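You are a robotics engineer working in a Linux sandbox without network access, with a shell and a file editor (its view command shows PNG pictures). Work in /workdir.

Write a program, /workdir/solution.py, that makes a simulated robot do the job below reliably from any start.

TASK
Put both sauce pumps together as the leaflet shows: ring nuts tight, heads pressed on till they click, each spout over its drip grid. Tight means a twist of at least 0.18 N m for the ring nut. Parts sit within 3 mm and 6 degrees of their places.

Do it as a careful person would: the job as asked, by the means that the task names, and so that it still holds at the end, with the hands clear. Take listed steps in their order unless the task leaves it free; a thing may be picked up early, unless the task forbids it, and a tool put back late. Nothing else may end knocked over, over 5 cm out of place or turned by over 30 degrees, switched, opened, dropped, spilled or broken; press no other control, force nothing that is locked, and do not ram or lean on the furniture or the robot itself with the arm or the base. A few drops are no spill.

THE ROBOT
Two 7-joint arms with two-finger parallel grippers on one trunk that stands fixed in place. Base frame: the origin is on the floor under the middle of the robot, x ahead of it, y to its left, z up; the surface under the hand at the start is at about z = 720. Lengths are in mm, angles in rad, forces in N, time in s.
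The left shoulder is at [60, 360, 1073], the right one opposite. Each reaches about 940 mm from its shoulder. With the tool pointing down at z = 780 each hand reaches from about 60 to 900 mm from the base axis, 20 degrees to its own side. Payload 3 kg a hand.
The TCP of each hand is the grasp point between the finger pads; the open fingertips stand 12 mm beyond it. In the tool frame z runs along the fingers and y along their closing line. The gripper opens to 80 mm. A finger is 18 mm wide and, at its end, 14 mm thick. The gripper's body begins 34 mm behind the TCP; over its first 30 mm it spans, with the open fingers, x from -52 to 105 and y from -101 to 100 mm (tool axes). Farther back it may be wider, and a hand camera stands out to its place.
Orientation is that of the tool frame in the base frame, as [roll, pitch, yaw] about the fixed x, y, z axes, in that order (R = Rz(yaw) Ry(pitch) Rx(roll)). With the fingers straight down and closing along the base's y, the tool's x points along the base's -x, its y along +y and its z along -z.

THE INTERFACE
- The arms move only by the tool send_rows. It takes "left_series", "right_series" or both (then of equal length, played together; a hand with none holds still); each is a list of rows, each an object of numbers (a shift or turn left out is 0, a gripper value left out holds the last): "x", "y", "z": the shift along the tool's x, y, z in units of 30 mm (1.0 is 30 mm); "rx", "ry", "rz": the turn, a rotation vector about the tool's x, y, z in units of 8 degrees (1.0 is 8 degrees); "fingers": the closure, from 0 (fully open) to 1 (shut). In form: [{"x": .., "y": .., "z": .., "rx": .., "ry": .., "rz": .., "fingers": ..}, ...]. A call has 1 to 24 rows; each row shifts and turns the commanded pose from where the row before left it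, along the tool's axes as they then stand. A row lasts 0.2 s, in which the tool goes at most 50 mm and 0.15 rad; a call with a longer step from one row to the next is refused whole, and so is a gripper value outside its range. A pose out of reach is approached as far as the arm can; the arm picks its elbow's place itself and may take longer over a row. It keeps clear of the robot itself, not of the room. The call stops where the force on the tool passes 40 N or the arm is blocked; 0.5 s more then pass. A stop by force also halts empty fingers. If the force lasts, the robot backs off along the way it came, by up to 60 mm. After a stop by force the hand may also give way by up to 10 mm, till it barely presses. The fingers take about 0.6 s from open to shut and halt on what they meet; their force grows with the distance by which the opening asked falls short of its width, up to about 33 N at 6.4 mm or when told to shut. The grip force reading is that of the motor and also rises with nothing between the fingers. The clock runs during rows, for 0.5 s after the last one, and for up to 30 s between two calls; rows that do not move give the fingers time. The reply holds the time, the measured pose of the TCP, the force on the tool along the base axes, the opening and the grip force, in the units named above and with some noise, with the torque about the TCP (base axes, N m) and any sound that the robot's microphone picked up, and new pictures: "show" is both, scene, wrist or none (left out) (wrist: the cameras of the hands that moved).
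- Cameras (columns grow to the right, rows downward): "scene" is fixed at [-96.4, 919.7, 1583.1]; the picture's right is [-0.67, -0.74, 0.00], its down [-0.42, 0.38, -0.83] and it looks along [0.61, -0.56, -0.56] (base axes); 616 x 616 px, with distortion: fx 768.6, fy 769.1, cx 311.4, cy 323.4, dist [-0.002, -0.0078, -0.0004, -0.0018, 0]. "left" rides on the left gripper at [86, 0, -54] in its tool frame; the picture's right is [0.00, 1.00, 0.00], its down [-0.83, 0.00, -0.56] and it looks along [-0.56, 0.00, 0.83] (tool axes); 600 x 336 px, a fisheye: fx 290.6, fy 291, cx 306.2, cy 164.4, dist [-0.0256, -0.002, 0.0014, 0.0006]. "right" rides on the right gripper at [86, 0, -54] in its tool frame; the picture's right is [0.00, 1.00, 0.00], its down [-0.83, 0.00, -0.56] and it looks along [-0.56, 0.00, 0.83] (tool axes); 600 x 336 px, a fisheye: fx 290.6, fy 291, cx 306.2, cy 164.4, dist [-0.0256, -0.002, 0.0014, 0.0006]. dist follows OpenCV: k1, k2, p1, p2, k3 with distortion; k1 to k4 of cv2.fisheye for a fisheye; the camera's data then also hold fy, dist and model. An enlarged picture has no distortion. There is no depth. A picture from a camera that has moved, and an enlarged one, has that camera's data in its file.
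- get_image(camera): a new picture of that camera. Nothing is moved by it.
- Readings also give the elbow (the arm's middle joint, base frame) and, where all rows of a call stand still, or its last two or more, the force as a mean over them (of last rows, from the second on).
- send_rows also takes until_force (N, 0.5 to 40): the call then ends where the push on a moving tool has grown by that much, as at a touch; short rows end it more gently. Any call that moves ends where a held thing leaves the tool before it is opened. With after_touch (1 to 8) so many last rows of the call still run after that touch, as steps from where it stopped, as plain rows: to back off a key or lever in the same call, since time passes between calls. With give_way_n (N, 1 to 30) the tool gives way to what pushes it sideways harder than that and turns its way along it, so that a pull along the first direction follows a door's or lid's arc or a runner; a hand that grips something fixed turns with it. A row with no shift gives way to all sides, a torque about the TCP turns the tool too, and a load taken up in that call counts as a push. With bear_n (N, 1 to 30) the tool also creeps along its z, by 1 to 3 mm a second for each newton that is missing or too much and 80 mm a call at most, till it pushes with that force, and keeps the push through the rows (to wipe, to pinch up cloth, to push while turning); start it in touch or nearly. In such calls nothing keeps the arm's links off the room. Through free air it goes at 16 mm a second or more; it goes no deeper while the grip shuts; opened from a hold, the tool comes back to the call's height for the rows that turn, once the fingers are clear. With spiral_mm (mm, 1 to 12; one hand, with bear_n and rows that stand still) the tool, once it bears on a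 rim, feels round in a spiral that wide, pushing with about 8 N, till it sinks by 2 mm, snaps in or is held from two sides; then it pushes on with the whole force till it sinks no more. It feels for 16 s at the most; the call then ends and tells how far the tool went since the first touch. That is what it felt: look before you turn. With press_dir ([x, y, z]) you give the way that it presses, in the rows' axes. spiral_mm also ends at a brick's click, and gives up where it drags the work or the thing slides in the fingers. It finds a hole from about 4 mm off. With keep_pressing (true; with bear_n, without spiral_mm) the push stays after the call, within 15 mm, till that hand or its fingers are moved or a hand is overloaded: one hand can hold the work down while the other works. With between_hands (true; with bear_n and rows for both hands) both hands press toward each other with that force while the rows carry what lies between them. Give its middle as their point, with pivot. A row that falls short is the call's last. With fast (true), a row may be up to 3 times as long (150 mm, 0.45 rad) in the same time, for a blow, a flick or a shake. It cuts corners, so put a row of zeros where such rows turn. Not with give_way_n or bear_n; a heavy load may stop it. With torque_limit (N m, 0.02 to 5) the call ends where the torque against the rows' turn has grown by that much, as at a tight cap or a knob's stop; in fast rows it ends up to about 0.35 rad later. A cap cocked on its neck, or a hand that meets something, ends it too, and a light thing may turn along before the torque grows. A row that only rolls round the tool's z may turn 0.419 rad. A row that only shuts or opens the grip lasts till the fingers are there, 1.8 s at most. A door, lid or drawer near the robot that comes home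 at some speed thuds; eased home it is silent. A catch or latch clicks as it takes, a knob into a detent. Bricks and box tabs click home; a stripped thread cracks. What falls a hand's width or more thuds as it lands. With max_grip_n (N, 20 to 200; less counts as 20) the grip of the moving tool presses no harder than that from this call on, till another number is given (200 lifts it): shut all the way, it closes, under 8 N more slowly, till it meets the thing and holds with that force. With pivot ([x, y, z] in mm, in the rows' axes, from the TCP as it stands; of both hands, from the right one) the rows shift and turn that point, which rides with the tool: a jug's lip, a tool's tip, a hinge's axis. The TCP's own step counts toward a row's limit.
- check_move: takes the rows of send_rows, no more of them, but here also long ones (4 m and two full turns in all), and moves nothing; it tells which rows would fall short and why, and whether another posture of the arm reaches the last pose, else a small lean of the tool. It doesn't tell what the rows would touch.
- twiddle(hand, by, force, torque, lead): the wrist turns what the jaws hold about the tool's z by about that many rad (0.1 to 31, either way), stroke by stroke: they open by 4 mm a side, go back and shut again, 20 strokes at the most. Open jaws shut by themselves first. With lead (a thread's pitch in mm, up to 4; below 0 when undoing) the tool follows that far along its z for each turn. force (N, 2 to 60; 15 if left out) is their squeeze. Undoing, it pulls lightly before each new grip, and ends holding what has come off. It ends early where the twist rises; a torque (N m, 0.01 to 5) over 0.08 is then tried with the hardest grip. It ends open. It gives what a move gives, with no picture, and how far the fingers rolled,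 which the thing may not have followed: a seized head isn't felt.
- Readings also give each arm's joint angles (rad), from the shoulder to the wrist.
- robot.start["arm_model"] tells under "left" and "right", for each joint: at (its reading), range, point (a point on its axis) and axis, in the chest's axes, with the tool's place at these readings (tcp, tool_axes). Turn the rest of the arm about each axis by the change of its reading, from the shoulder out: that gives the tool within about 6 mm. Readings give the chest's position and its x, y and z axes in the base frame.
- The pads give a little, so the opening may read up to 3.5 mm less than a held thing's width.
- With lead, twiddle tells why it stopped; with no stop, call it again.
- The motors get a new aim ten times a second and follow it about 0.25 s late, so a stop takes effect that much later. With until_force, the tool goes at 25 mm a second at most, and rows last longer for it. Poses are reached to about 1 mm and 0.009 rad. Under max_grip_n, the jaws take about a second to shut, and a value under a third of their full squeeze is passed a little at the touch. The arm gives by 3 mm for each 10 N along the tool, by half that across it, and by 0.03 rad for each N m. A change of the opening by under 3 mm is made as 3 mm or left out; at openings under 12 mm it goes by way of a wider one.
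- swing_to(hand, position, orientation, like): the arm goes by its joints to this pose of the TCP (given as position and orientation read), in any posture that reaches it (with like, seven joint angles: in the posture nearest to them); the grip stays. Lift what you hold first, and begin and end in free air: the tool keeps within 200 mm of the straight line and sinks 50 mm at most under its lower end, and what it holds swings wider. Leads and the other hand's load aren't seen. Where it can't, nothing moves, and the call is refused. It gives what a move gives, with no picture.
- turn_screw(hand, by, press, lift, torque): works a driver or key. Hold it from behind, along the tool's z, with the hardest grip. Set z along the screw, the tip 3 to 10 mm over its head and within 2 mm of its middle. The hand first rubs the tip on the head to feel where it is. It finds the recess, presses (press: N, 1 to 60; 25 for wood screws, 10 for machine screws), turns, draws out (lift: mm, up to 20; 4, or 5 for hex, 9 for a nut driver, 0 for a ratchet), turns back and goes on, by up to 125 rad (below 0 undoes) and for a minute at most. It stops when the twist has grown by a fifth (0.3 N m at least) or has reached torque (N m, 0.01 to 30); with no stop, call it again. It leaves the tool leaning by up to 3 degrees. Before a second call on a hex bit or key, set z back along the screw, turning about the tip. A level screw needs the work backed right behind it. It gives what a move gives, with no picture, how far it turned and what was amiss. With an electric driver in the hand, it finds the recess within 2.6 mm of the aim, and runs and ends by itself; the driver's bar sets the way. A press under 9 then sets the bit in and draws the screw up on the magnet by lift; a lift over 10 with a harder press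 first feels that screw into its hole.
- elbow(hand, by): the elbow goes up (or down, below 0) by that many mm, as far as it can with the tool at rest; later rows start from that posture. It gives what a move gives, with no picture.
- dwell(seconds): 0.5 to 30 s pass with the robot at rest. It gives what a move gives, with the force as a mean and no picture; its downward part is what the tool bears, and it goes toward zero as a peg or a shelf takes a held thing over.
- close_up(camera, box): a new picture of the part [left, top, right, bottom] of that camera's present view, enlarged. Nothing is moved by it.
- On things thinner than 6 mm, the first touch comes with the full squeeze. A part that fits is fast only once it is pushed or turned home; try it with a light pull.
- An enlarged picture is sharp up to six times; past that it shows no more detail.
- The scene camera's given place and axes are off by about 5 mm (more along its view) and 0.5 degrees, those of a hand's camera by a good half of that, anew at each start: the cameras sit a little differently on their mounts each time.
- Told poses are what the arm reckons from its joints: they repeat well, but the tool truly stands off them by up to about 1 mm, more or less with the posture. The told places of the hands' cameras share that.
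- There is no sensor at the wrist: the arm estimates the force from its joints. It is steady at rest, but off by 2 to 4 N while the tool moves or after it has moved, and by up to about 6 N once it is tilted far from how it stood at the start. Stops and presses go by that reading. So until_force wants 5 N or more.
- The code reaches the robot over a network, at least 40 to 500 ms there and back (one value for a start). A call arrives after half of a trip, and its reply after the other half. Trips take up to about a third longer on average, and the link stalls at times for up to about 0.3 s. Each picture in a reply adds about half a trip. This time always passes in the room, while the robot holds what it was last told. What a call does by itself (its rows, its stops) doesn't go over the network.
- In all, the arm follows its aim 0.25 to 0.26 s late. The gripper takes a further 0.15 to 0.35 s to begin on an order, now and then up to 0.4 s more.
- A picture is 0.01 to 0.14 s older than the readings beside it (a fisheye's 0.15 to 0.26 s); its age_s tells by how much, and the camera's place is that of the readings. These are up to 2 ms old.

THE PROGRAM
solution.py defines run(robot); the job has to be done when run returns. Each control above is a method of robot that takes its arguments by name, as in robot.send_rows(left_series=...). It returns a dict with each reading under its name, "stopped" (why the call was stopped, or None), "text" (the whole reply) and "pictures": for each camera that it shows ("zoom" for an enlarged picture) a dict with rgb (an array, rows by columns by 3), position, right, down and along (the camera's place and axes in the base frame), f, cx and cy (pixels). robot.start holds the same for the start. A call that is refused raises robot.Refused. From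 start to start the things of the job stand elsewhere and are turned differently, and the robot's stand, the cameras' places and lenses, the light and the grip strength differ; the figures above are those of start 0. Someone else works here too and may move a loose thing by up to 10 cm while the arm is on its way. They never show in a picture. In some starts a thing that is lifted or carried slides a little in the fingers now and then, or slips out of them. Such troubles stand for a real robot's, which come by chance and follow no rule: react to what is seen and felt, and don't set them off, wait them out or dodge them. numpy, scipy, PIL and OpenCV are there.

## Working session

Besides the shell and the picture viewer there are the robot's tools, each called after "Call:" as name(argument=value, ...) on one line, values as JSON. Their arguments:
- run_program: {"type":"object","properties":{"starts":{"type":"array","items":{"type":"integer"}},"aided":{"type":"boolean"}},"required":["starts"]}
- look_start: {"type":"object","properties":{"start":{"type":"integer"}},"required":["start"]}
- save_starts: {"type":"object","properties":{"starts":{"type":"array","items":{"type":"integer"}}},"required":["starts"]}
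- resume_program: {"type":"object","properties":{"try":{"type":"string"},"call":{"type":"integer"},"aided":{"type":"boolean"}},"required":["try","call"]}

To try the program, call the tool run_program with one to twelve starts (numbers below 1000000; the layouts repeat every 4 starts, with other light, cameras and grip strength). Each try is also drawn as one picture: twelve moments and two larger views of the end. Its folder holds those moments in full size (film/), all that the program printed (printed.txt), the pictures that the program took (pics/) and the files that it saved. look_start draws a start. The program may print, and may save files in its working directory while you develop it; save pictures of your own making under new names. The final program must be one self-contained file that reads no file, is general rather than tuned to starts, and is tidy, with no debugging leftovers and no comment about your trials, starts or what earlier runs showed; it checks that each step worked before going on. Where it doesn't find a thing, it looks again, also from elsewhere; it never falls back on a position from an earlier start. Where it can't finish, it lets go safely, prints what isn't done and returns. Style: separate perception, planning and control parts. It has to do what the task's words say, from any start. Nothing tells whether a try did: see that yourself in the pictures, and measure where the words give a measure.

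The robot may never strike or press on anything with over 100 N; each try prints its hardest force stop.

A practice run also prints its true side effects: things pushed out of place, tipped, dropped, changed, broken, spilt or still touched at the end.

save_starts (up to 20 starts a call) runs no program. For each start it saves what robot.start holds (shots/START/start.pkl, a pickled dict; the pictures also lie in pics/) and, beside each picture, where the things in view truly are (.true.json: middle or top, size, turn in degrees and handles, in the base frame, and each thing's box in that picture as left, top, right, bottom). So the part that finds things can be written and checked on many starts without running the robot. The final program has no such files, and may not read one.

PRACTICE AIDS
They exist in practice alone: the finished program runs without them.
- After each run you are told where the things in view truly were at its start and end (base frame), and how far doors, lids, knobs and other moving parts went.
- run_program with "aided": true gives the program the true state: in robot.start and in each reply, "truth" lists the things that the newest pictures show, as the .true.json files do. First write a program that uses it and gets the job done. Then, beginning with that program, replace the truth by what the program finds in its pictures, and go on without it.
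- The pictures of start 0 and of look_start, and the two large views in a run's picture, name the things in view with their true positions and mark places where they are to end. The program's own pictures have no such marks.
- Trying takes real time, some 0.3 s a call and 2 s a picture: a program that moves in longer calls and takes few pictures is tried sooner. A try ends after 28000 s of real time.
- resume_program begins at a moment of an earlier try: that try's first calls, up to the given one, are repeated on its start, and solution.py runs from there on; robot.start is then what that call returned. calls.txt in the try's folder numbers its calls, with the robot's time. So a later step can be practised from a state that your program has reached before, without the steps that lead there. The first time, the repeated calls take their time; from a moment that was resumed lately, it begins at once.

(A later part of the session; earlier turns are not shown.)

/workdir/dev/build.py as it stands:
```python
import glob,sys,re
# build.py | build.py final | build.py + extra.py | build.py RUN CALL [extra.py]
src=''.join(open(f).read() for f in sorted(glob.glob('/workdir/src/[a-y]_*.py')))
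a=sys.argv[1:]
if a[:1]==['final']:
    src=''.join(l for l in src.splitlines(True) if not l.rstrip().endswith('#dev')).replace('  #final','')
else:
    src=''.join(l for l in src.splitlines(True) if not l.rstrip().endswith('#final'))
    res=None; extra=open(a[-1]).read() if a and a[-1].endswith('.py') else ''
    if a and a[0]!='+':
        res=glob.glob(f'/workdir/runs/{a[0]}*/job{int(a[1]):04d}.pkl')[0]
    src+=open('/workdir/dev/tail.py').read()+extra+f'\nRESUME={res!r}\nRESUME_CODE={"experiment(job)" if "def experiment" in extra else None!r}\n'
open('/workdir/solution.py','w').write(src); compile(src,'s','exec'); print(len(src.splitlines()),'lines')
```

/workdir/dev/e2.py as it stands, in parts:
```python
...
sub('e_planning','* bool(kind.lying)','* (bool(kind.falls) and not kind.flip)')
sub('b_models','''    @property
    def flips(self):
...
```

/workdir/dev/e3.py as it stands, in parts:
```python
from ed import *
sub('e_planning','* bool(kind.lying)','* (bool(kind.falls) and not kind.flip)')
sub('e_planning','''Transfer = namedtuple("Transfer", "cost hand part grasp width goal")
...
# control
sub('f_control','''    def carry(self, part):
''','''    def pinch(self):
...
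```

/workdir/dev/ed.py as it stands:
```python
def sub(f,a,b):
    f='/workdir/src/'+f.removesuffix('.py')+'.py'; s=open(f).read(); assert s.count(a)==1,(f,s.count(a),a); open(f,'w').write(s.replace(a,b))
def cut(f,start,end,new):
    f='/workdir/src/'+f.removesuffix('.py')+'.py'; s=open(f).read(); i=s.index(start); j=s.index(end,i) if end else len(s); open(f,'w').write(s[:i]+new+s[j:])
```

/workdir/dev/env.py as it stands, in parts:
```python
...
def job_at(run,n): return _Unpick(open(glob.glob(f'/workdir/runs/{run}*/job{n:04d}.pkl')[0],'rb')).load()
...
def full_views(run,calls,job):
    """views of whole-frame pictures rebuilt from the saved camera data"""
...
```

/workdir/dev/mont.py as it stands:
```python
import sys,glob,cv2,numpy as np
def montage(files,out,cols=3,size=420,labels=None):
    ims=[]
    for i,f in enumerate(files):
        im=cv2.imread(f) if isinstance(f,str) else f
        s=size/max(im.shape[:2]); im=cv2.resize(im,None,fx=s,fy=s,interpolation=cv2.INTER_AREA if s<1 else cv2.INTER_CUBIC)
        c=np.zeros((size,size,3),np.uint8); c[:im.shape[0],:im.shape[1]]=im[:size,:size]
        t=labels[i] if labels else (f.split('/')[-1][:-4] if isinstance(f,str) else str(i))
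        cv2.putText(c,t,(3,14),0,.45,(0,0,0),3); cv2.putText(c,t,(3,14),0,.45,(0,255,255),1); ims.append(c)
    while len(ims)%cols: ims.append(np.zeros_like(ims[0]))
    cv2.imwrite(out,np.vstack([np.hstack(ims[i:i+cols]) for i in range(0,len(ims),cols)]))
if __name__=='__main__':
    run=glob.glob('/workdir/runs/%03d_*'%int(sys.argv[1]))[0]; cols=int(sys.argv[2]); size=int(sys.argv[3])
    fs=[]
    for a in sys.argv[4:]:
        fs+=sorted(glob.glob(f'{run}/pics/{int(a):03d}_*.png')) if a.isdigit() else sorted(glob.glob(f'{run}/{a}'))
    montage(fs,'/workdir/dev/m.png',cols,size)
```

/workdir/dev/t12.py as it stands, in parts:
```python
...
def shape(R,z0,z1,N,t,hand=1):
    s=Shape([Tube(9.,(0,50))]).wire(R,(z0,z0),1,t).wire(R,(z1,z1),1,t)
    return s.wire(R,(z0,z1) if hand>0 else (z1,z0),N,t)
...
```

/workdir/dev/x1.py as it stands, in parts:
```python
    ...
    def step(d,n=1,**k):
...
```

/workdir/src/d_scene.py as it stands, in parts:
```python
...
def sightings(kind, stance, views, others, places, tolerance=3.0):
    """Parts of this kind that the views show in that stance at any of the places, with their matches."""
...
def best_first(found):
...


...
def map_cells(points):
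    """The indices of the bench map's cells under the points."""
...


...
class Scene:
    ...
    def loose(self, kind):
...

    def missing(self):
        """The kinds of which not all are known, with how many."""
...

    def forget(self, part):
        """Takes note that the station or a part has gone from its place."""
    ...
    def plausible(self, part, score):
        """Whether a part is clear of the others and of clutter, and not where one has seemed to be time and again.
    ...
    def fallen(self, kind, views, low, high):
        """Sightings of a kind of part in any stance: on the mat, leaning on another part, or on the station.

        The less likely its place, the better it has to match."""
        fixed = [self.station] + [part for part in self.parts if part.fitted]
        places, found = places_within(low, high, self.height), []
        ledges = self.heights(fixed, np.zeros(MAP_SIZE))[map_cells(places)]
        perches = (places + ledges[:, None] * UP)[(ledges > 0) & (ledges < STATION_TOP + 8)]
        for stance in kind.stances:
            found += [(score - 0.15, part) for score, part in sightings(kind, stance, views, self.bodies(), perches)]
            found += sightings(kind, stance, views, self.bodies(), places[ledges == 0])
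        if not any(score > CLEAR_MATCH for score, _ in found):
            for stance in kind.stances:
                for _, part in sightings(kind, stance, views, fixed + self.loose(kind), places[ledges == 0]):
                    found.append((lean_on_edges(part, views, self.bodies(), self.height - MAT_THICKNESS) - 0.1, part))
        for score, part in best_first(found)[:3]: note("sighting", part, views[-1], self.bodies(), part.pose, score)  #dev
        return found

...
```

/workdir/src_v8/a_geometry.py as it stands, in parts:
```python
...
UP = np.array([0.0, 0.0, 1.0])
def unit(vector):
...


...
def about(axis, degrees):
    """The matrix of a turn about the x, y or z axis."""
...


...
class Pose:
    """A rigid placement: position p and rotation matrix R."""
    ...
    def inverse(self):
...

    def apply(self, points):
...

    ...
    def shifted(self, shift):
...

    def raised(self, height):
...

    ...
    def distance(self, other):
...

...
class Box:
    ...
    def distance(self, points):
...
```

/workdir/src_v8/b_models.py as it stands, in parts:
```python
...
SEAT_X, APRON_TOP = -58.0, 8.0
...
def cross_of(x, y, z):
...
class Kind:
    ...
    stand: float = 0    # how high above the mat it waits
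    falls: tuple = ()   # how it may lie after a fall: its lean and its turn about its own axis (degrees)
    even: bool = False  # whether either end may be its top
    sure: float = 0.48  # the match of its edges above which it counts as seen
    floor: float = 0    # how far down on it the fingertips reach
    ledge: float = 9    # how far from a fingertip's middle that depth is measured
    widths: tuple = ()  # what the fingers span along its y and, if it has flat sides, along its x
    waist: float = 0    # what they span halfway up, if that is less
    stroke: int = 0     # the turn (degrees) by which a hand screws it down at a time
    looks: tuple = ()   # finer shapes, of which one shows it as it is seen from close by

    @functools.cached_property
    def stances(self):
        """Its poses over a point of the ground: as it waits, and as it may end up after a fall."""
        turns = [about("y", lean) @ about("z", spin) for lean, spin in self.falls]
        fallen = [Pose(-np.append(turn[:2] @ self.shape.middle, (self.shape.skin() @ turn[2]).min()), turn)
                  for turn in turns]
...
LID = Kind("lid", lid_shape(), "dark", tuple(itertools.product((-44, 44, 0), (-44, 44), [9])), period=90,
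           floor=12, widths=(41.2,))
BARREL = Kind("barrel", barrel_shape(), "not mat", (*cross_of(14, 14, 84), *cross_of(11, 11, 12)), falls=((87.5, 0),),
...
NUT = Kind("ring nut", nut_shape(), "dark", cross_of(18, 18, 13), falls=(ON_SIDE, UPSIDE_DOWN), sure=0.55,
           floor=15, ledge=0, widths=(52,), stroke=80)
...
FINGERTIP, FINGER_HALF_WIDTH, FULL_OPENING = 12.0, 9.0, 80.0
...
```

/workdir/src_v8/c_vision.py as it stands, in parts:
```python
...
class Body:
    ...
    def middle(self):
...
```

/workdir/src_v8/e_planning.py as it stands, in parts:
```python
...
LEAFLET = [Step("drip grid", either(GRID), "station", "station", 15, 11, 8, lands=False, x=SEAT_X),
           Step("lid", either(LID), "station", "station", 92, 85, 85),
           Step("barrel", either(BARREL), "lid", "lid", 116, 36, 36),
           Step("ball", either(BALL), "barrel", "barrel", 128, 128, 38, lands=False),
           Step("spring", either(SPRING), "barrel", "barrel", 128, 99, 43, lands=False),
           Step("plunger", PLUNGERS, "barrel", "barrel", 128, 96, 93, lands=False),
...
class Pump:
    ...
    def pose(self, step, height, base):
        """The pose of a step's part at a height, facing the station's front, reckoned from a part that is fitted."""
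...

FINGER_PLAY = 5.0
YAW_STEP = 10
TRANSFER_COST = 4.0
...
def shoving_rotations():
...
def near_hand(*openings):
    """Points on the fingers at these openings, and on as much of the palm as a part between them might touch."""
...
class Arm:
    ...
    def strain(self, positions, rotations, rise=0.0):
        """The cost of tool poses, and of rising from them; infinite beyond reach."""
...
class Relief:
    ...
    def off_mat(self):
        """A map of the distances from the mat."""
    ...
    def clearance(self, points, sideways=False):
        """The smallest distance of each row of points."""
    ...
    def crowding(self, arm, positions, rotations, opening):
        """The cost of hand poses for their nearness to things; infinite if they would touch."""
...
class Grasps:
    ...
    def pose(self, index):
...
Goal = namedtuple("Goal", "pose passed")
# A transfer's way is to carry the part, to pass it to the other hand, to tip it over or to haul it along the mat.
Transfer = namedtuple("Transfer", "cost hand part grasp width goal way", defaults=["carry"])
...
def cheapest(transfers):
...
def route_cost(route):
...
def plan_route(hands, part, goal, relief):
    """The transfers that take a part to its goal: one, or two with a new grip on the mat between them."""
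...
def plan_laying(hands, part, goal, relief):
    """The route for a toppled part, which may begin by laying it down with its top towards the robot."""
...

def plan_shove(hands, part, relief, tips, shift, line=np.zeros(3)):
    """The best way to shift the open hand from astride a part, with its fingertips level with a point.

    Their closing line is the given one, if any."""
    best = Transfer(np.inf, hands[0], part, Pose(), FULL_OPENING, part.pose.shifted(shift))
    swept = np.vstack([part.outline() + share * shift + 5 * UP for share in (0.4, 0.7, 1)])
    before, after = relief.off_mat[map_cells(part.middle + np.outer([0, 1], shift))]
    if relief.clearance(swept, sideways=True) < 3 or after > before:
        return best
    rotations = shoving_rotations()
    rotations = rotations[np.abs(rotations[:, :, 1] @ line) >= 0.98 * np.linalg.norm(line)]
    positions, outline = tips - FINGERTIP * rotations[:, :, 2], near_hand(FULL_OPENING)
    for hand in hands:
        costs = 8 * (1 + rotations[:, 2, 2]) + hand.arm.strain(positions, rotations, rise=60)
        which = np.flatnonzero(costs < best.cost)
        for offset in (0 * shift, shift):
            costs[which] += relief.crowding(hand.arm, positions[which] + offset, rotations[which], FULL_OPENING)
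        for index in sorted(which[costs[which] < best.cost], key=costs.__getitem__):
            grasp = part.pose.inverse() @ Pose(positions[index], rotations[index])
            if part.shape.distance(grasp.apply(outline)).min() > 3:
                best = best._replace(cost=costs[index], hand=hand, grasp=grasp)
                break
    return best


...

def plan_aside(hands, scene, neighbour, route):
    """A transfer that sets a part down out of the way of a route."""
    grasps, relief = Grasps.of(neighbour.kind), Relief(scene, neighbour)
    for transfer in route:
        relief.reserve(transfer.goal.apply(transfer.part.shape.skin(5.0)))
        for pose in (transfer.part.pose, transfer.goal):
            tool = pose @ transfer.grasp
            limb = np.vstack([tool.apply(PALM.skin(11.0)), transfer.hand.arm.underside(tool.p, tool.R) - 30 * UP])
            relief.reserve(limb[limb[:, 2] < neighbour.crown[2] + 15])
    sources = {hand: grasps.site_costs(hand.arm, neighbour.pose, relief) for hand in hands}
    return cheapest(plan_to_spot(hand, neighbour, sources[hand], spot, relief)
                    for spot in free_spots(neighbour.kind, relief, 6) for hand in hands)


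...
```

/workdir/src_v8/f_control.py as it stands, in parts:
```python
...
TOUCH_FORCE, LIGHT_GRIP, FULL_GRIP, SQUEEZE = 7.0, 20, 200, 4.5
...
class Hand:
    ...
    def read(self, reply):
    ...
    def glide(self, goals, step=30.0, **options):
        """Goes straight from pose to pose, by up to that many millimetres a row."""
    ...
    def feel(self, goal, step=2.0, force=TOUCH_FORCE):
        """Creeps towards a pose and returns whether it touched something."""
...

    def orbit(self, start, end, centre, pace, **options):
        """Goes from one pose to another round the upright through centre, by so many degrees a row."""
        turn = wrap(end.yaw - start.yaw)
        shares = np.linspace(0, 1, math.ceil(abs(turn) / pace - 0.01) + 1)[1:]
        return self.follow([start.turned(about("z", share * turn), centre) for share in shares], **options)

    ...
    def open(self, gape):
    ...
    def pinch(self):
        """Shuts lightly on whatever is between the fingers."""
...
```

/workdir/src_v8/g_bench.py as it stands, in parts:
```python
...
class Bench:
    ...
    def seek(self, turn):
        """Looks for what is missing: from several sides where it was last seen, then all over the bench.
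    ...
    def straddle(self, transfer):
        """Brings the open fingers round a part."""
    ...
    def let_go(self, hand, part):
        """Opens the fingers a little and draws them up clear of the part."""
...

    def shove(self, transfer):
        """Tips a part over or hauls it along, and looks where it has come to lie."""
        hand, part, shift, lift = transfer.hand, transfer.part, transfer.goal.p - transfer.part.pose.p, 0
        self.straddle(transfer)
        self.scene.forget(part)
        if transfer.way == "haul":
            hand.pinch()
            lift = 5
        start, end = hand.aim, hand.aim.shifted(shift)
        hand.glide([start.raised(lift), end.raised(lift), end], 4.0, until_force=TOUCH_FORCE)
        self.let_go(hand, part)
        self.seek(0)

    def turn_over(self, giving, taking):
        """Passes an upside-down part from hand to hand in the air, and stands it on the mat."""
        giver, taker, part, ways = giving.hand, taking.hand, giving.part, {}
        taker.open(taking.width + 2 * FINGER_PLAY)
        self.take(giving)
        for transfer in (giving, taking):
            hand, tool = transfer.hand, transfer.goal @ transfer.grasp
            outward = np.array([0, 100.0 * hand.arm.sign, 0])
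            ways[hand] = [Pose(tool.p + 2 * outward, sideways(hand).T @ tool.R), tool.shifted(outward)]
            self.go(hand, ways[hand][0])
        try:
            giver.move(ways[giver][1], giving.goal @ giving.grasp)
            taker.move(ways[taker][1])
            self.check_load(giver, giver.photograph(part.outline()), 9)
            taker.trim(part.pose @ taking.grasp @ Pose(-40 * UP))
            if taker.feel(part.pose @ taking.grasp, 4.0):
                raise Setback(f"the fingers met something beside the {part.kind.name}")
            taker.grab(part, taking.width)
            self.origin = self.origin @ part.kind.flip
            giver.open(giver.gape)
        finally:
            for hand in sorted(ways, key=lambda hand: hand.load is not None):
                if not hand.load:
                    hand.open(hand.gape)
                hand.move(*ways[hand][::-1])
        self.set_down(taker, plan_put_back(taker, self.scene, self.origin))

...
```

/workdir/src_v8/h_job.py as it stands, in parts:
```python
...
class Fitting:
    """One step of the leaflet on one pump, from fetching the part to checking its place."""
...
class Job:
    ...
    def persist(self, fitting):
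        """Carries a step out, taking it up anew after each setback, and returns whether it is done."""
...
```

```bash
cd /workdir/dev; python3 - <<'EOF'
from ed import *
cut('e_planning','def plan_shove(','def plan_aside','''def plan_shove(hands, part, relief, tips, shift, opening=FULL_OPENING, line=np.zeros(3)):
    """The best way to shift a hand from astride or just over a part, with its fingertips level with a point.

    Their closing line is the given one, if any."""
    best = Transfer(np.inf, hands[0], part, Pose(), opening - 2 * FINGER_PLAY, part.pose.shifted(shift))
    swept = np.vstack([part.outline() + share * shift + 5 * UP for share in (0.4, 0.7, 1)])
    before, after = relief.off_mat[map_cells(part.middle + np.outer([0, 1], shift))]
    if relief.clearance(swept, sideways=True) < 3 or after > before:
        return best
    rotations = shoving_rotations()
    rotations = rotations[np.abs(rotations[:, :, 1] @ line) >= 0.98 * np.linalg.norm(line)]
    positions, outline = tips - FINGERTIP * rotations[:, :, 2], near_hand(opening)
    for hand in hands:
        costs = 8 * (1 + rotations[:, 2, 2]) + hand.arm.strain(positions, rotations, rise=60)
        which = np.flatnonzero(costs < best.cost)
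        for offset in (-5 * UP, shift - 5 * UP):
            costs[which] += relief.crowding(hand.arm, positions[which] + offset, rotations[which], opening)
        for index in sorted(which[costs[which] < best.cost], key=costs.__getitem__):
            grasp = part.pose.inverse() @ Pose(positions[index], rotations[index])
            if part.shape.distance(grasp.apply(outline)).min() > 3:
                best = best._replace(cost=costs[index], hand=hand, grasp=grasp)
                break
    return best


def plan_tipping(hands, part, relief):
    """The push that tips a squat part from its side onto its foot, and passes just over it once it stands."""
    tips, forward = part.pose.apply(part.shape.height / 2 * UP), unit(-part.pose.axis * [1, 1, 0])
    tips[2] = relief.base + part.shape.height + 5
    shove = plan_shove(hands, part, relief, tips, 60 * forward, line=forward)
    return [shove._replace(cost=shove.cost + 2 * TRANSFER_COST, way="tip")]


def plan_haul(hands, part, relief):
    """The pull that draws a part towards the robot: pinched however the fingers get round it, or rubbed along."""
    shoulder = min((hand.arm.shoulder for hand in hands), key=lambda point: np.linalg.norm(point - part.middle))
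    inward, hauls = unit((shoulder - part.middle) * [1, 1, 0]), []
    if part.kind.flats:
        way, opening, points = "rub", RUBBING_OPENING, np.array(part.kind.flats) + FINGERTIP * UP
    else:
        way, opening, points = "haul", FULL_OPENING, np.outer((0.5, 0.2, 0.8), part.shape.height * UP)
    for turn, tips in itertools.product((0, 35, -35, 70, -70), part.pose.apply(points)):
        if (tips - part.middle) @ inward > -30:
            shove = plan_shove(hands, part, relief, tips, 70 * about("z", turn) @ inward, opening)
            hauls.append(shove._replace(cost=shove.cost + 10 * TRANSFER_COST + (turn / 25) ** 2, way=way))
    return [cheapest(hauls)]


def plan_any_route(hands, part, goal, relief):
    """The route of a part in any stance; for one that has fallen or is too far off, it may be just a first step."""
    if part.upright:
        route = plan_route(hands, part, goal, relief)
    elif part.kind.flip:
        route = (plan_tipping if part.on_side else plan_turning)(hands, part, relief)
    else:
        route = plan_laying(hands, part, goal, relief)
    if route_cost(route) > 10 * TRANSFER_COST and (part.kind.flats or not part.upright):
        route = min(route, plan_haul(hands, part, relief), key=route_cost)
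    return route


''')
sub('e_planning','''# A transfer's way is to carry the part, to pass it to the other hand, to tip it over or to haul it along the mat.''',
'''# A transfer's way is to carry the part, to pass it to the other hand, to tip it over, or to haul or rub it along.''')
sub('e_planning','FINGER_PLAY = 5.0\n','FINGER_PLAY, RUBBING_OPENING = 5.0, 14.0\n')
sub('b_models','''    stroke: int = 0 ''','''    flats: tuple = ()   # places on it by which fingertips can rub it along the mat
    stroke: int = 0 ''')
sub('b_models','''           floor=12, widths=(41.2,))''','''           floor=12, widths=(41.2,), flats=(*cross_of(42, 42, 10), *itertools.product((-42, 42), (-42, 42), [10])))''')
sub('f_control','''    def orbit(''','''    def rub(self, goal, force):
        """Goes straight to a pose while bearing down with that force."""
        self.glide([goal], 4.0, bear_n=force, press_dir=(-self.pose.R[2]).tolist())

    def orbit(''')
cut('g_bench','    def shove(','    def turn_over','''    def shove(self, transfer):
        """Tips a part over or draws it along, and looks where it has come to lie."""
        hand, part, shift = transfer.hand, transfer.part, transfer.goal.p - transfer.part.pose.p
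        self.straddle(transfer)
        self.scene.forget(part)
        if transfer.way == "rub":
            hand.feel(hand.aim.raised(-FINGERTIP - 4), 1.0, force=5)
            hand.rub(hand.aim.shifted(shift), 6)
        elif transfer.way == "haul":
            hand.pinch()
            start, end = hand.aim, hand.aim.shifted(shift)
            hand.glide([start.raised(5), end.raised(5), end], 4.0, until_force=TOUCH_FORCE)
        else:
            hand.feel(hand.aim.shifted(shift), 4.0)
        self.let_go(hand, part)
        self.seek(0)

''')
sub('d_scene','''            for stance in kind.stances:
                for _, part in sightings(kind, stance, views, fixed + self.loose(kind), places[ledges == 0]):
''','''            low_places = (places + ledges[:, None] / 2 * UP)[ledges < 2 * APRON_TOP]
            for stance in kind.stances:
                for _, part in sightings(kind, stance, views, fixed[1:] + self.loose(kind), low_places):
''')
EOF
cat > t62.py <<'EOF'
exec(open('env.py').read())
import os
def views_of(run,calls):
    return full_views(run,[(n,'l') for n in calls],None)
for run,n,calls,kind,near in (('039_start4',None,None,NUT,(678,314)),('039_start8',None,None,NUT,(663,290))):
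    log=open(f'/workdir/runs/{run}/log.txt').read(); drop=int([l for l in log.split('\n') if 'DROP ring' in l][0][1:].split('|')[0])
    jobs=sorted(int(f[-8:-4]) for f in glob.glob(f'/workdir/runs/{run}/job*.pkl')); job=job_at(run,max(j for j in jobs if j<=drop))
    vs=sorted(int(f[-8:-4]) for f in glob.glob(f'/workdir/runs/{run}/v*.pkl') if int(f[-8:-4])>drop)[:4]
    V=views_of(run,vs); sc=job.bench.scene
    sc.parts.remove(max(sc.loose(NUT),key=lambda p:p.pose.p[1]))
    for k in (2,3,4):
        t=time.time(); f=best_first(sc.fallen(kind,V[:k],np.array(near)-130,np.array(near)+130))
        print(run,k,[(round(s,2),p.middle.round(),round(p.pose.lean),sc.plausible(p,s)) for s,p in f[:3]],'%.1fs'%(time.time()-t))
EOF
python3 t62.py
```

```text
039_start4 2 [(np.float64(0.8), array([687., 310., 741.]), 11, True), (np.float64(0.57), array([686., 310., 742.]), 171, True), (np.float64(0.57), array([687., 310., 740.]), 169, True)] 8.0s
039_start4 3 [(np.float64(0.8), array([687., 310., 741.]), 11, True), (np.float64(0.8), array([687., 310., 741.]), 11, True), (np.float64(0.55), array([687., 310., 740.]), 167, True)] 13.3s
039_start4 4 [(np.float64(0.79), array([687., 310., 742.]), 11, True), (np.float64(0.79), array([687., 310., 742.]), 11, True), (np.float64(0.56), array([687., 310., 740.]), 170, True)] 13.4s
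039_start8 2 [(np.float64(0.74), array([658., 292., 741.]), 8, True), (np.float64(0.45), array([660., 294., 745.]), 164, True), (np.float64(0.36), array([757., 148., 751.]), 100, False)] 8.3s
039_start8 3 [(np.float64(0.76), array([658., 292., 741.]), 9, True), (np.float64(0.48), array([658., 292., 740.]), 172, True), (0.33, array([656., 282., 749.]), 90, True)] 13.4s
039_start8 4 [(np.float64(0.75), array([658., 292., 741.]), 9, True), (np.float64(0.48), array([658., 292., 740.]), 171, True), (0.32, array([652., 304., 749.]), 90, True)] 12.1s
```

```bash
cd /workdir; cat > dev/xl.py <<'EOF'

def experiment(job):
    pump = job.pumps[1]
    scene = job.bench.scene
    scene.mistaken = []
    if scene.missing():
        scene.last_seen = np.array([900., -30, 723]); job.bench.seek(0)
    log('RESULT', job.persist(Fitting(job.bench, pump, LEAFLET[1])))
EOF
python3 dev/build.py 039_start11 209 dev/xl.py; ls runs/039_start8/job*
```

```text
2621 lines
runs/039_start8/job0037.pkl
runs/039_start8/job0070.pkl
runs/039_start8/job0103.pkl
runs/039_start8/job0135.pkl
runs/039_start8/job0435.pkl
runs/039_start8/job0469.pkl
runs/039_start8/job0503.pkl
runs/039_start8/job0616.pkl
runs/039_start8/job0650.pkl
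runs/039_start8/job0832.pkl
runs/039_start8/job0867.pkl
runs/039_start8/job0982.pkl
```

Call:
resume_program(try="039_start11", call=209)

```text
start 11: the program ran to its end; ended at 766 s after 324 calls; force stops 0; side effects: none; picture: runs/040_start11/film.png
truly, at the start (base frame, mm): sauce station middle [816.0, 198.0, 769.0], turned -96.0 degrees; drip grid middle [641.0, 326.0, 730.0], turned -64.0 degrees; pump lid middle [881.0, 426.0, 738.0], turned -99.0 degrees; pump barrel middle [886.0, 535.0, 769.0], turned -103.0 degrees; valve ball middle [632.0, 204.0, 738.0], turned -110.0 degrees; spring middle [796.0, -148.0, 748.0], turned -65.0 degrees; plunger middle [734.0, 559.0, 762.0], turned -104.0 degrees; portion collar middle [740.0, -3.0, 729.0], turned -105.0 degrees; drip grid middle [611.0, 75.0, 730.0], turned -83.0 degrees; pump lid middle [871.0, -20.0, 738.0], turned -102.0 degrees; pump barrel middle [858.0, -142.0, 769.0], turned -61.0 degrees; valve ball middle [617.0, 163.0, 738.0], turned -110.0 degrees; spring middle [751.0, -177.0, 748.0], turned -85.0 degrees; plunger middle [802.0, 573.0, 762.0], turned -89.0 degrees; portion collar middle [673.0, 108.0, 729.0], turned -89.0 degrees; ring nut middle [764.0, 422.0, 736.0], turned -58.0 degrees
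truly, at the end (base frame, mm): sauce station middle [816.0, 198.0, 769.0], turned -96.0 degrees; drip grid middle [752.0, 147.0, 738.0], turned -95.0 degrees; pump lid middle [969.0, 422.0, 737.0], turned -96.0 degrees; pump barrel middle [886.0, 535.0, 769.0], turned -103.0 degrees; valve ball middle [632.0, 204.0, 738.0], turned -110.0 degrees; spring middle [796.0, -148.0, 748.0], turned -65.0 degrees; plunger middle [734.0, 559.0, 762.0], turned -104.0 degrees; portion collar middle [740.0, -3.0, 729.0], turned -105.0 degrees; drip grid middle [764.0, 261.0, 738.0], turned -96.0 degrees; pump lid middle [850.0, 253.0, 823.0], turned -96.0 degrees; pump barrel middle [723.0, -107.0, 741.0], turned -63.0 degrees; valve ball middle [617.0, 163.0, 738.0], turned -110.0 degrees; spring middle [751.0, -177.0, 748.0], turned -85.0 degrees; plunger middle [802.0, 573.0, 762.0], turned -89.0 degrees; portion collar middle [673.0, 108.0, 729.0], turned -89.0 degrees; ring nut middle [764.0, 422.0, 736.0], turned -58.0 degrees
lid of the yellow pump: there is no way to bring the lid to its place
lid of the yellow pump: there is no way to bring the lid to its place
lid of the yellow pump: no lid is to be seen
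lid of the yellow pump: no lid is to be seen
lid of the yellow pump: no lid is to be seen
lid of the yellow pump: no lid is to be seen
lid of the yellow pump: there is no way to bring the lid to its place
lid of the yellow pump: no lid is to be seen
lid of the yellow pump: no lid is to be seen
lid of the yellow pump: no lid is to be seen
```

```bash
cd /workdir; cut -c1-190 runs/040*/log.txt | sed 's/stops so far.*//' | head -64
```

```text
[209|0]   route lid carry right cost inf tilt -60 yaw 84->174 to [839. 138. 808.]
[209|0] * SETBACK there is no way to bring the lid to its place
[210|301] send_ l 5  [816.7 422.  975.5] F [ 1.2 -0.6  1.7] M [0.12 0.01 0.02] w 51.3   
[214|306] swing l 0  [842.6 274.8 946. ] F [-0.1  1.9 -1.3] M [-0.2  -0.15 -0.15] w 51.3   [ 0.3  0.8 -0.2  1.2 -0.2  0.9  1.2]
[217|308] * sighting lid 0.87 at [968.8 422.1 723. ] moved [0. 0. 0.] turned [0. 0. 0.] lean 0.0 o0217_1
[217|308] * sighting lid 0.79 at [967.3 417.9 723. ] moved [0. 0. 0.] turned [0. 0. 0.] lean 0.0 o0217_2
[217|308] * sighting lid 0.39 at [972.2 308.  723. ] moved [0. 0. 0.] turned [0. 0. 0.] lean 0.0 o0217_3
[217|308]   route lid carry right cost inf tilt -60 yaw 83->174 to [839. 138. 808.]
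[217|308] * SETBACK there is no way to bring the lid to its place
[218|313] send_ l 3  [857.7 328.7 992.3] F [-0.1  1.7  0.6] M [-0.19 -0.13 -0.15] w 51.3   
[222|318] swing l 0  [843.5 494.4 992.8] F [-0.2  0.9  1.3] M [ 0.   -0.03 -0.09] w 51.3   [-0.3  0.7  0.2  1.3  0.1  0.9 -0.8]
[225|320] * sighting lid 0.87 at [966.7 422.7 723. ] moved [0. 0. 0.] turned [0. 0. 0.] lean 0.0 o0225_4
[225|320] * sighting lid 0.23 at [1073.   420.2  723. ] moved [0. 0. 0.] turned [0. 0. 0.] lean 0.0 o0225_5
[225|320] * sighting lid 0.14 at [1065.5  400.8  723. ] moved [0. 0. 0.] turned [0. 0. 0.] lean 0.0 o0225_6
[226|323] send_ l 5  [739.3 422.  891.9] F [3.2 1.9 0.2] M [-0.17  0.39 -0.11] w 51.3   
[229|325] * sighting lid 0.86 at [966.9 422.7 723. ] moved [0. 0. 0.] turned [0. 0. 0.] lean 0.0 o0229_7
[229|325] * sighting lid 0.40 at [973.6 309.7 723. ] moved [0. 0. 0.] turned [0. 0. 0.] lean 0.0 o0229_8
[229|325] * sighting lid 0.26 at [1075.3  433.5  723. ] moved [0. 0. 0.] turned [0. 0. 0.] lean 0.0 o0229_9
[230|328] send_ l 1  [739.2 422.7 918.4] F [ 3.   0.6 -0.1] M [ 0.    0.25 -0.15] w 51.3   
[231|330] swing l 0  [853.8 222.9 918.5] F [2.7 2.8 0. ] M [-0.3   0.15  0.01] w 51.3   [ 0.3  1.  -0.2  1.  -0.2  1.1  1.4]
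[232|331] send_ l 1  [853.9 222.8 892.5] F [1.5 0.6 2.1] M [-0.22  0.01 -0.08] w 51.3   
[235|333] * sighting lid 0.83 at [969.1 422.4 723. ] moved [0. 0. 0.] turned [0. 0. 0.] lean 0.0 o0235_0
[235|333] * sighting lid 0.08 at [1050.8  361.6  723. ] moved [0. 0. 0.] turned [0. 0. 0.] lean 0.0 o0235_1
[236|335] send_ l 1  [853.8 222.6 919.3] F [ 0.4  0.8 -0.2] M [-0.14 -0.18 -0.11] w 51.3   
[237|339] swing l 0  [ 429.8  450.4 1060.1] F [-0.3  1.2  3.5] M [-0.05 -0.18 -0.04] w 51.3   [-0.2 -0.5 -0.   2.6 -0.   1.  -0.2]
[238|342] swing r 0  [ 663.4 -145.3 1026.8] F [ 0.5 -1.3  0.9] M [0.18 0.05 0.08] w 51.1   [ 0.3  0.4  0.   1.6 -0.   1.3 -0.2]
[242|347] send_ r 6  [673.3 -77.8 991.8] F [-0.5  0.9  0.5] M [-0.16 -0.11  0.02] w 51.1   
[246|352] swing r 0  [578.6 -74.2 993.9] F [0.  0.2 0.3] M [-0.02  0.    0.03] w 51.1   [ 0.5  0.2  0.   2.1 -0.1  0.8  0.5]
[249|355] swing r 0  [ 429.9 -450.5 1060. ] F [0.9 1.3 0.7] M [-0.09  0.13  0.03] w 51.1   [-0.2 -0.5 -0.   2.6 -0.   1.  -0.2]
[250|358] swing l 0  [ 593.3    6.5 1016.3] F [ 0.4 -1.   1. ] M [ 0.09  0.01 -0.09] w 51.3   [ 0.6  0.3  0.   1.8 -0.   1.   0.8]
[254|363] swing l 0  [704.6  27.7 959. ] F [1.  0.5 1.5] M [-0.21 -0.02 -0.06] w 51.3   [ 0.7  0.7 -0.2  1.4 -0.2  1.1  1.7]
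[258|368] send_ l 8  [ 707.   159.6 1033.5] F [-0.2 -0.4  2.3] M [-0.02 -0.06 -0.04] w 51.3   
[262|373] send_ l 8  [641.8 255.6 987.6] F [0.  2.9 0.7] M [-0.26 -0.05 -0.11] w 51.3   
[266|377] send_ l 8  [ 672.8  424.  1026.8] F [-0.7  0.8  1.5] M [-0.1  -0.09 -0.07] w 51.3   
[270|382] send_ l 6  [657.  320.6 984.8] F [ 0.  -0.5  0.8] M [-0.01 -0.01 -0.04] w 51.3   
[273|383] * sighting lid 0.83 at [966.6 422.1 723. ] moved [0. 0. 0.] turned [0. 0. 0.] lean 0.0 o0273_2
[273|383] * sighting lid 0.40 at [699.5 676.5 723. ] moved [0. 0. 0.] turned [0. 0. 0.] lean 0.0 o0273_3
[273|383] * sighting lid 0.35 at [789.5 677.8 723. ] moved [0. 0. 0.] turned [0. 0. 0.] lean 0.0 o0273_4
[273|383] * SETBACK no lid is to be seen
[274|393] swing l 0  [ 430.3  450.3 1060.1] F [1.  2.6 1.2] M [-0.22  0.05 -0.01] w 51.3   [-0.2 -0.5 -0.   2.6 -0.   1.  -0.2]
[275|396] swing r 0  [ 663.   -55.4 1026.9] F [-0.5 -0.3  0.6] M [ 0.07 -0.12  0.  ] w 51.1   [0.4 0.5 0.1 1.5 0.1 1.3 0.9]
[279|400] send_ r 6  [576.7  90.3 991.7] F [1.2 0.3 1.2] M [0.03 0.03 0.01] w 51.1   
[282|404] swing r 0  [646.5  72.8 993.7] F [ 1.2 -0.2  0. ] M [-0.08  0.06  0.12] w 51.1   [ 0.7  0.6 -0.   1.3 -0.1  1.2  1.6]
[285|408] swing r 0  [ 429.5 -450.2 1060.6] F [1.7 0.1 0.9] M [-0.06  0.06  0.06] w 51.1   [-0.2 -0.5 -0.   2.6 -0.   1.  -0.2]
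[286|410] swing l 0  [ 640.3  135.4 1016.8] F [ 1.2  2.4 -0.1] M [-0.2   0.12  0.  ] w 51.3   [ 0.4  0.3  0.   1.8 -0.   1.  -0.5]
[290|415] swing l 0  [602.2 173.9 959.3] F [ 0.4  0.7 -0.2] M [ 0.02 -0.08 -0.09] w 51.3   [ 0.5  0.1 -0.2  2.3 -0.3  0.4  0.7]
[294|420] send_ l 8  [ 706.4  219.9 1033.1] F [-0.8  0.8  1.7] M [-0.15 -0.21 -0.06] w 51.3   
[298|424] send_ l 8  [742.6 357.  987.1] F [-1.1  1.4  1.4] M [ 0.09 -0.2  -0.06] w 51.3   
[302|429] send_ l 8  [ 672.9  514.  1026.5] F [-0.6  1.  -0.1] M [-0.08 -0.09 -0.09] w 51.3   
[305|432] send_ l 6  [573.7 476.1 984.8] F [ 2.3  1.8 -1.7] M [-0.24  0.2  -0.09] w 51.3   
[308|434] * sighting lid 0.86 at [967.3 423.  723. ] moved [0. 0. 0.] turned [0. 0. 0.] lean 0.0 o0308_5
[308|434] * sighting lid 0.46 at [973.  310.4 723. ] moved [0. 0. 0.] turned [0. 0. 0.] lean 0.0 o0308_6
[308|434] * sighting lid 0.32 at [708.3 682.6 723. ] moved [0. 0. 0.] turned [0. 0. 0.] lean 0.0 o0308_7
[308|434] * SETBACK no lid is to be seen
[309|444] send_ l 5  [ 429.4  449.6 1060.3] F [ 2.4  2.2 -1.3] M [-0.09  0.2  -0.05] w 51.3   
[310|446] swing r 0  [ 654.4 -123.2 1026.9] F [ 0.9 -1.   0.3] M [ 0.1  -0.1   0.07] w 51.1   [0.3 0.4 0.  1.6 0.  1.3 0.1]
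[313|450] send_ r 6  [633.3 -47.1 992.4] F [ 1.1 -0.4  2.1] M [0.05 0.17 0.04] w 51.1   
[316|453] swing r 0  [579.8 -32.4 994.3] F [ 1.  -0.5  0.8] M [ 0.13 -0.01  0.09] w 51.1   [ 0.6  0.2 -0.   2.  -0.1  0.9  0.8]
[319|457] swing r 0  [ 429.5 -450.2 1060.3] F [1.  0.8 0.7] M [-0.12 -0.02  0.21] w 51.1   [-0.2 -0.5 -0.   2.6 -0.   1.  -0.2]
[320|460] swing l 0  [ 591.6   43.1 1017.2] F [0.3 0.  1.5] M [ 0.06 -0.07 -0.1 ] w 51.3   [ 0.5  0.3  0.   1.9 -0.   1.   0.5]
[324|465] swing l 0  [666.3  52.5 959.4] F [ 1.9  1.7 -0.8] M [-0.16  0.01  0.01] w 51.3   [ 0.7  0.5 -0.2  1.7 -0.3  0.9  1.6]
[328|470] send_ l 8  [ 700.9  173.8 1033.9] F [-0.5 -0.3  0.8] M [-0.08  0.02 -0.02] w 51.3   
[332|475] send_ l 8  [655.4 291.2 987.9] F [-0.1 -0.5  2.1] M [ 0.1  -0.09 -0.15] w 51.3   
[336|479] send_ l 8  [ 664.5  446.5 1026.4] F [-0.8  0.8  1. ] M [-0.14 -0.14  0.  ] w 51.3   
```

```bash
cd /workdir; ls; wc -l src/*; sed -n 300,470p src/e_planning*
```

```text
dev
final_v1.py
pics
runs
shots
solution.py
src
src_v1
src_v2
src_v3
src_v4
src_v5
src_v6
src_v7
src_v8
start0
   277 src/a_geometry.py
   184 src/b_models.py
   234 src/c_vision.py
   452 src/d_scene.py
   577 src/e_planning.py
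   196 src/f_control.py
   241 src/g_bench.py
   297 src/h_job.py
  2458 total
    return Transfer(costs[best], hand, part, grasps.pose(best), grasps.widths[best], turned)


def plan_to_spot(hand, part, costs, spot, relief):
    """The best transfer between a spot on the mat and a place where the grasps have these costs."""
    grasps = Grasps.of(part.kind)
    wanted = np.isfinite(grasps.best_turn(costs)[0])
    return plan_transfer(hand, part, costs, spot, grasps.site_costs(hand.arm, spot, relief, wanted))


def cheapest(transfers):
    return min(transfers, key=lambda transfer: transfer.cost, default=None)


def route_cost(route):
    return sum(transfer.cost for transfer in route) + TRANSFER_COST * (len(route) - 1)


def free_spots(kind, relief, count, stance=Pose()):
    """Poses on the bare mat with room for a part in that stance, spread out; roomy ones between the arms come first."""
    skin, spots = stance.apply(kind.shape.skin(5.0)), []
    bare = ndimage.distance_transform_edt(relief.heights == 0) * MAP_CELL
    level = ndimage.distance_transform_edt(relief.heights <= 0) * MAP_CELL
    borne = (level if kind is LID else bare) > 3
    places = map_points(relief.base).reshape(*MAP_SIZE, 3)[::2, ::2][bare[::2, ::2] > 8 + 0.12 * kind.shape.extent]
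    for yaw in (150, 180, 210) if stance.lean else range(0, kind.period, 15) if kind.period else [0]:
        turned = skin @ about("z", yaw).T
        foot = turned[skin[:, 2] < 0.5][::3]
        left = places[borne[map_cells(places[:, None] + foot)].all(1)]
        room = relief.clearance(left[:, None] + turned[::4] + 2 * UP, sideways=True)
        worth = np.minimum(room, 45) - 0.05 * np.linalg.norm(left[:, :2] - BETWEEN_ARMS, axis=1)
        pose = Pose(R=about("z", yaw)) @ stance
        spots += [(value, pose.shifted(place)) for value, place, gap in zip(worth, left, room) if gap >= 4]
    chosen = []
    for _, spot in best_first(spots):
        if len(chosen) < count and all(spot.distance(other) > 25 for other in chosen):
            chosen.append(spot)
    return chosen


def plan_route(hands, part, goal, relief):
    """The transfers that take a part to its goal: one, or two with a new grip on the mat between them."""
    grasps = Grasps.of(part.kind)
    sources = {hand: grasps.site_costs(hand.arm, part.pose, relief) for hand in hands}
    arrivals = {hand: grasps.fitting_costs(hand.arm, goal, relief) for hand in hands}
    route = [cheapest(plan_transfer(hand, part, sources[hand], goal.pose, arrivals[hand]) for hand in hands)]
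    finisher = min(hands, key=lambda hand: arrivals[hand].min())
    least = min((costs + grasps.costs).min() for costs in sources.values()) + (arrivals[finisher] + grasps.costs).min()
    if least + TRANSFER_COST + 1 < route_cost(route):
        for spot in free_spots(part.kind, relief, 12):
            first = cheapest(plan_to_spot(hand, part, sources[hand], spot, relief) for hand in hands)
            if first.cost + TRANSFER_COST < route_cost(route):
                second = plan_to_spot(finisher, part, arrivals[finisher], spot, relief)
                route = min(route, [first, second], key=route_cost)
    return route


def plan_laying(hands, part, goal, relief):
    """The route for a toppled part, which may begin by laying it down with its top towards the robot."""
    route = plan_route(hands, part, goal, relief)
    if route_cost(route) > 8 * TRANSFER_COST:
        sources = {hand: Grasps.of(part.kind).site_costs(hand.arm, part.pose, relief) for hand in hands}
        for spot in free_spots(part.kind, relief, 3, part.kind.stances[-1]):
            first = cheapest(plan_to_spot(hand, part, sources[hand], spot, relief) for hand in hands)
            if first.cost < route_cost(route):
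                route = min(route, [first] + plan_route(hands, Part(part.kind, spot), goal, relief), key=route_cost)
    return route


def sideways(hand):
    """The turn that takes a hand from pointing down to pointing at the other one."""
    return about("x", -90 * hand.arm.sign)


def plan_turning(hands, part, relief):
    """The transfers by which a hand takes an upside-down part by its foot and the other, in the air, by its top.

    Their fingers are crosswise."""
    grasps, flip = Grasps.of(part.kind), part.kind.flip
    crosswise = np.isfinite(np.roll(grasps.costs, len(grasps.costs) // 4))
    costs = {hand: grasps.site_costs(hand.arm, part.pose @ flip, relief, crosswise) + grasps.costs for hand in hands}
    giver, taker = sorted(hands, key=lambda hand: costs[hand].min())
    first = costs[giver].argmin()
    by_foot = flip @ grasps.pose(first)
    second = np.argmax(giver.arm.sign * grasps.rotations[:, :, 0] @ by_foot.R[:, 1] - 9 * grasps.costs)
    by_top = grasps.pose(second)
    meeting = Pose((*BETWEEN_ARMS, relief.top + 110), sideways(taker) @ tool_rotation(0, 0)) @ by_top.inverse()
    return [Transfer(costs[giver][first], giver, part, by_foot, grasps.widths[first], meeting, "pass"),
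            Transfer(TRANSFER_COST, taker, part, by_top, grasps.widths[second], meeting, "pass")]


def plan_shove(hands, part, relief, tips, shift, opening=FULL_OPENING, line=np.zeros(3)):
    """The best way to shift a hand from astride or just over a part, with its fingertips level with a point.

    Their closing line is the given one, if any."""
    best = Transfer(np.inf, hands[0], part, Pose(), opening - 2 * FINGER_PLAY, part.pose.shifted(shift))
    swept = np.vstack([part.outline() + share * shift + 5 * UP for share in (0.4, 0.7, 1)])
    before, after = relief.off_mat[map_cells(part.middle + np.outer([0, 1], shift))]
    if relief.clearance(swept, sideways=True) < 3 or after > before:
        return best
    rotations = shoving_rotations()
    rotations = rotations[np.abs(rotations[:, :, 1] @ line) >= 0.98 * np.linalg.norm(line)]
    positions, outline = tips - FINGERTIP * rotations[:, :, 2], near_hand(opening)
    for hand in hands:
        costs = 8 * (1 + rotations[:, 2, 2]) + hand.arm.strain(positions, rotations, rise=60)
        which = np.flatnonzero(costs < best.cost)
        for offset in (-5 * UP, shift - 5 * UP):
            costs[which] += relief.crowding(hand.arm, positions[which] + offset, rotations[which], opening)
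        for index in sorted(which[costs[which] < best.cost], key=costs.__getitem__):
            grasp = part.pose.inverse() @ Pose(positions[index], rotations[index])
            if part.shape.distance(grasp.apply(outline)).min() > 3:
                best = best._replace(cost=costs[index], hand=hand, grasp=grasp)
                break
    return best


def plan_tipping(hands, part, relief):
    """The push that tips a squat part from its side onto its foot, and passes just over it once it stands."""
    tips, forward = part.pose.apply(part.shape.height / 2 * UP), unit(-part.pose.axis * [1, 1, 0])
    tips[2] = relief.base + part.shape.height + 5
    shove = plan_shove(hands, part, relief, tips, 60 * forward, line=forward)
    return [shove._replace(cost=shove.cost + 2 * TRANSFER_COST, way="tip")]


def plan_haul(hands, part, relief):
    """The pull that draws a part towards the robot: pinched however the fingers get round it, or rubbed along."""
    shoulder = min((hand.arm.shoulder for hand in hands), key=lambda point: np.linalg.norm(point - part.middle))
    inward, hauls = unit((shoulder - part.middle) * [1, 1, 0]), []
    if part.kind.flats:
        way, opening, points = "rub", RUBBING_OPENING, np.array(part.kind.flats) + FINGERTIP * UP
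    else:
        way, opening, points = "haul", FULL_OPENING, np.outer((0.5, 0.2, 0.8), part.shape.height * UP)
    for turn, tips in itertools.product((0, 35, -35, 70, -70), part.pose.apply(points)):
        if (tips - part.middle) @ inward > -30:
            shove = plan_shove(hands, part, relief, tips, 70 * about("z", turn) @ inward, opening)
            hauls.append(shove._replace(cost=shove.cost + 10 * TRANSFER_COST + (turn / 25) ** 2, way=way))
    return [cheapest(hauls)]


def plan_any_route(hands, part, goal, relief):
    """The route of a part in any stance; for one that has fallen or is too far off, it may be just a first step."""
    if part.upright:
        route = plan_route(hands, part, goal, relief)
    elif part.kind.flip:
        route = (plan_tipping if part.on_side else plan_turning)(hands, part, relief)
    else:
        route = plan_laying(hands, part, goal, relief)
    if route_cost(route) > 10 * TRANSFER_COST and (part.kind.flats or not part.upright):
        route = min(route, plan_haul(hands, part, relief), key=route_cost)
    return route


def plan_aside(hands, scene, neighbour, route):
    """A transfer that sets a part down out of the way of a route."""
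    grasps, relief = Grasps.of(neighbour.kind), Relief(scene, neighbour)
    for transfer in route:
        relief.reserve(transfer.goal.apply(transfer.part.shape.skin(5.0)))
        for pose in (transfer.part.pose, transfer.goal):
            tool = pose @ transfer.grasp
            limb = np.vstack([tool.apply(PALM.skin(11.0)), transfer.hand.arm.underside(tool.p, tool.R) - 30 * UP])
            relief.reserve(limb[limb[:, 2] < neighbour.crown[2] + 15])
    sources = {hand: grasps.site_costs(hand.arm, neighbour.pose, relief) for hand in hands}
    return cheapest(plan_to_spot(hand, neighbour, sources[hand], spot, relief)
                    for spot in free_spots(neighbour.kind, relief, 6) for hand in hands)


def plan_move(hands, scene, part, goal):
    """The transfers that take a part to its goal, after any that set hindering neighbours aside.

    Their cost is infinite if there is no way."""
    route = plan_any_route(hands, part, goal, Relief(scene, part, *goal.passed))
```

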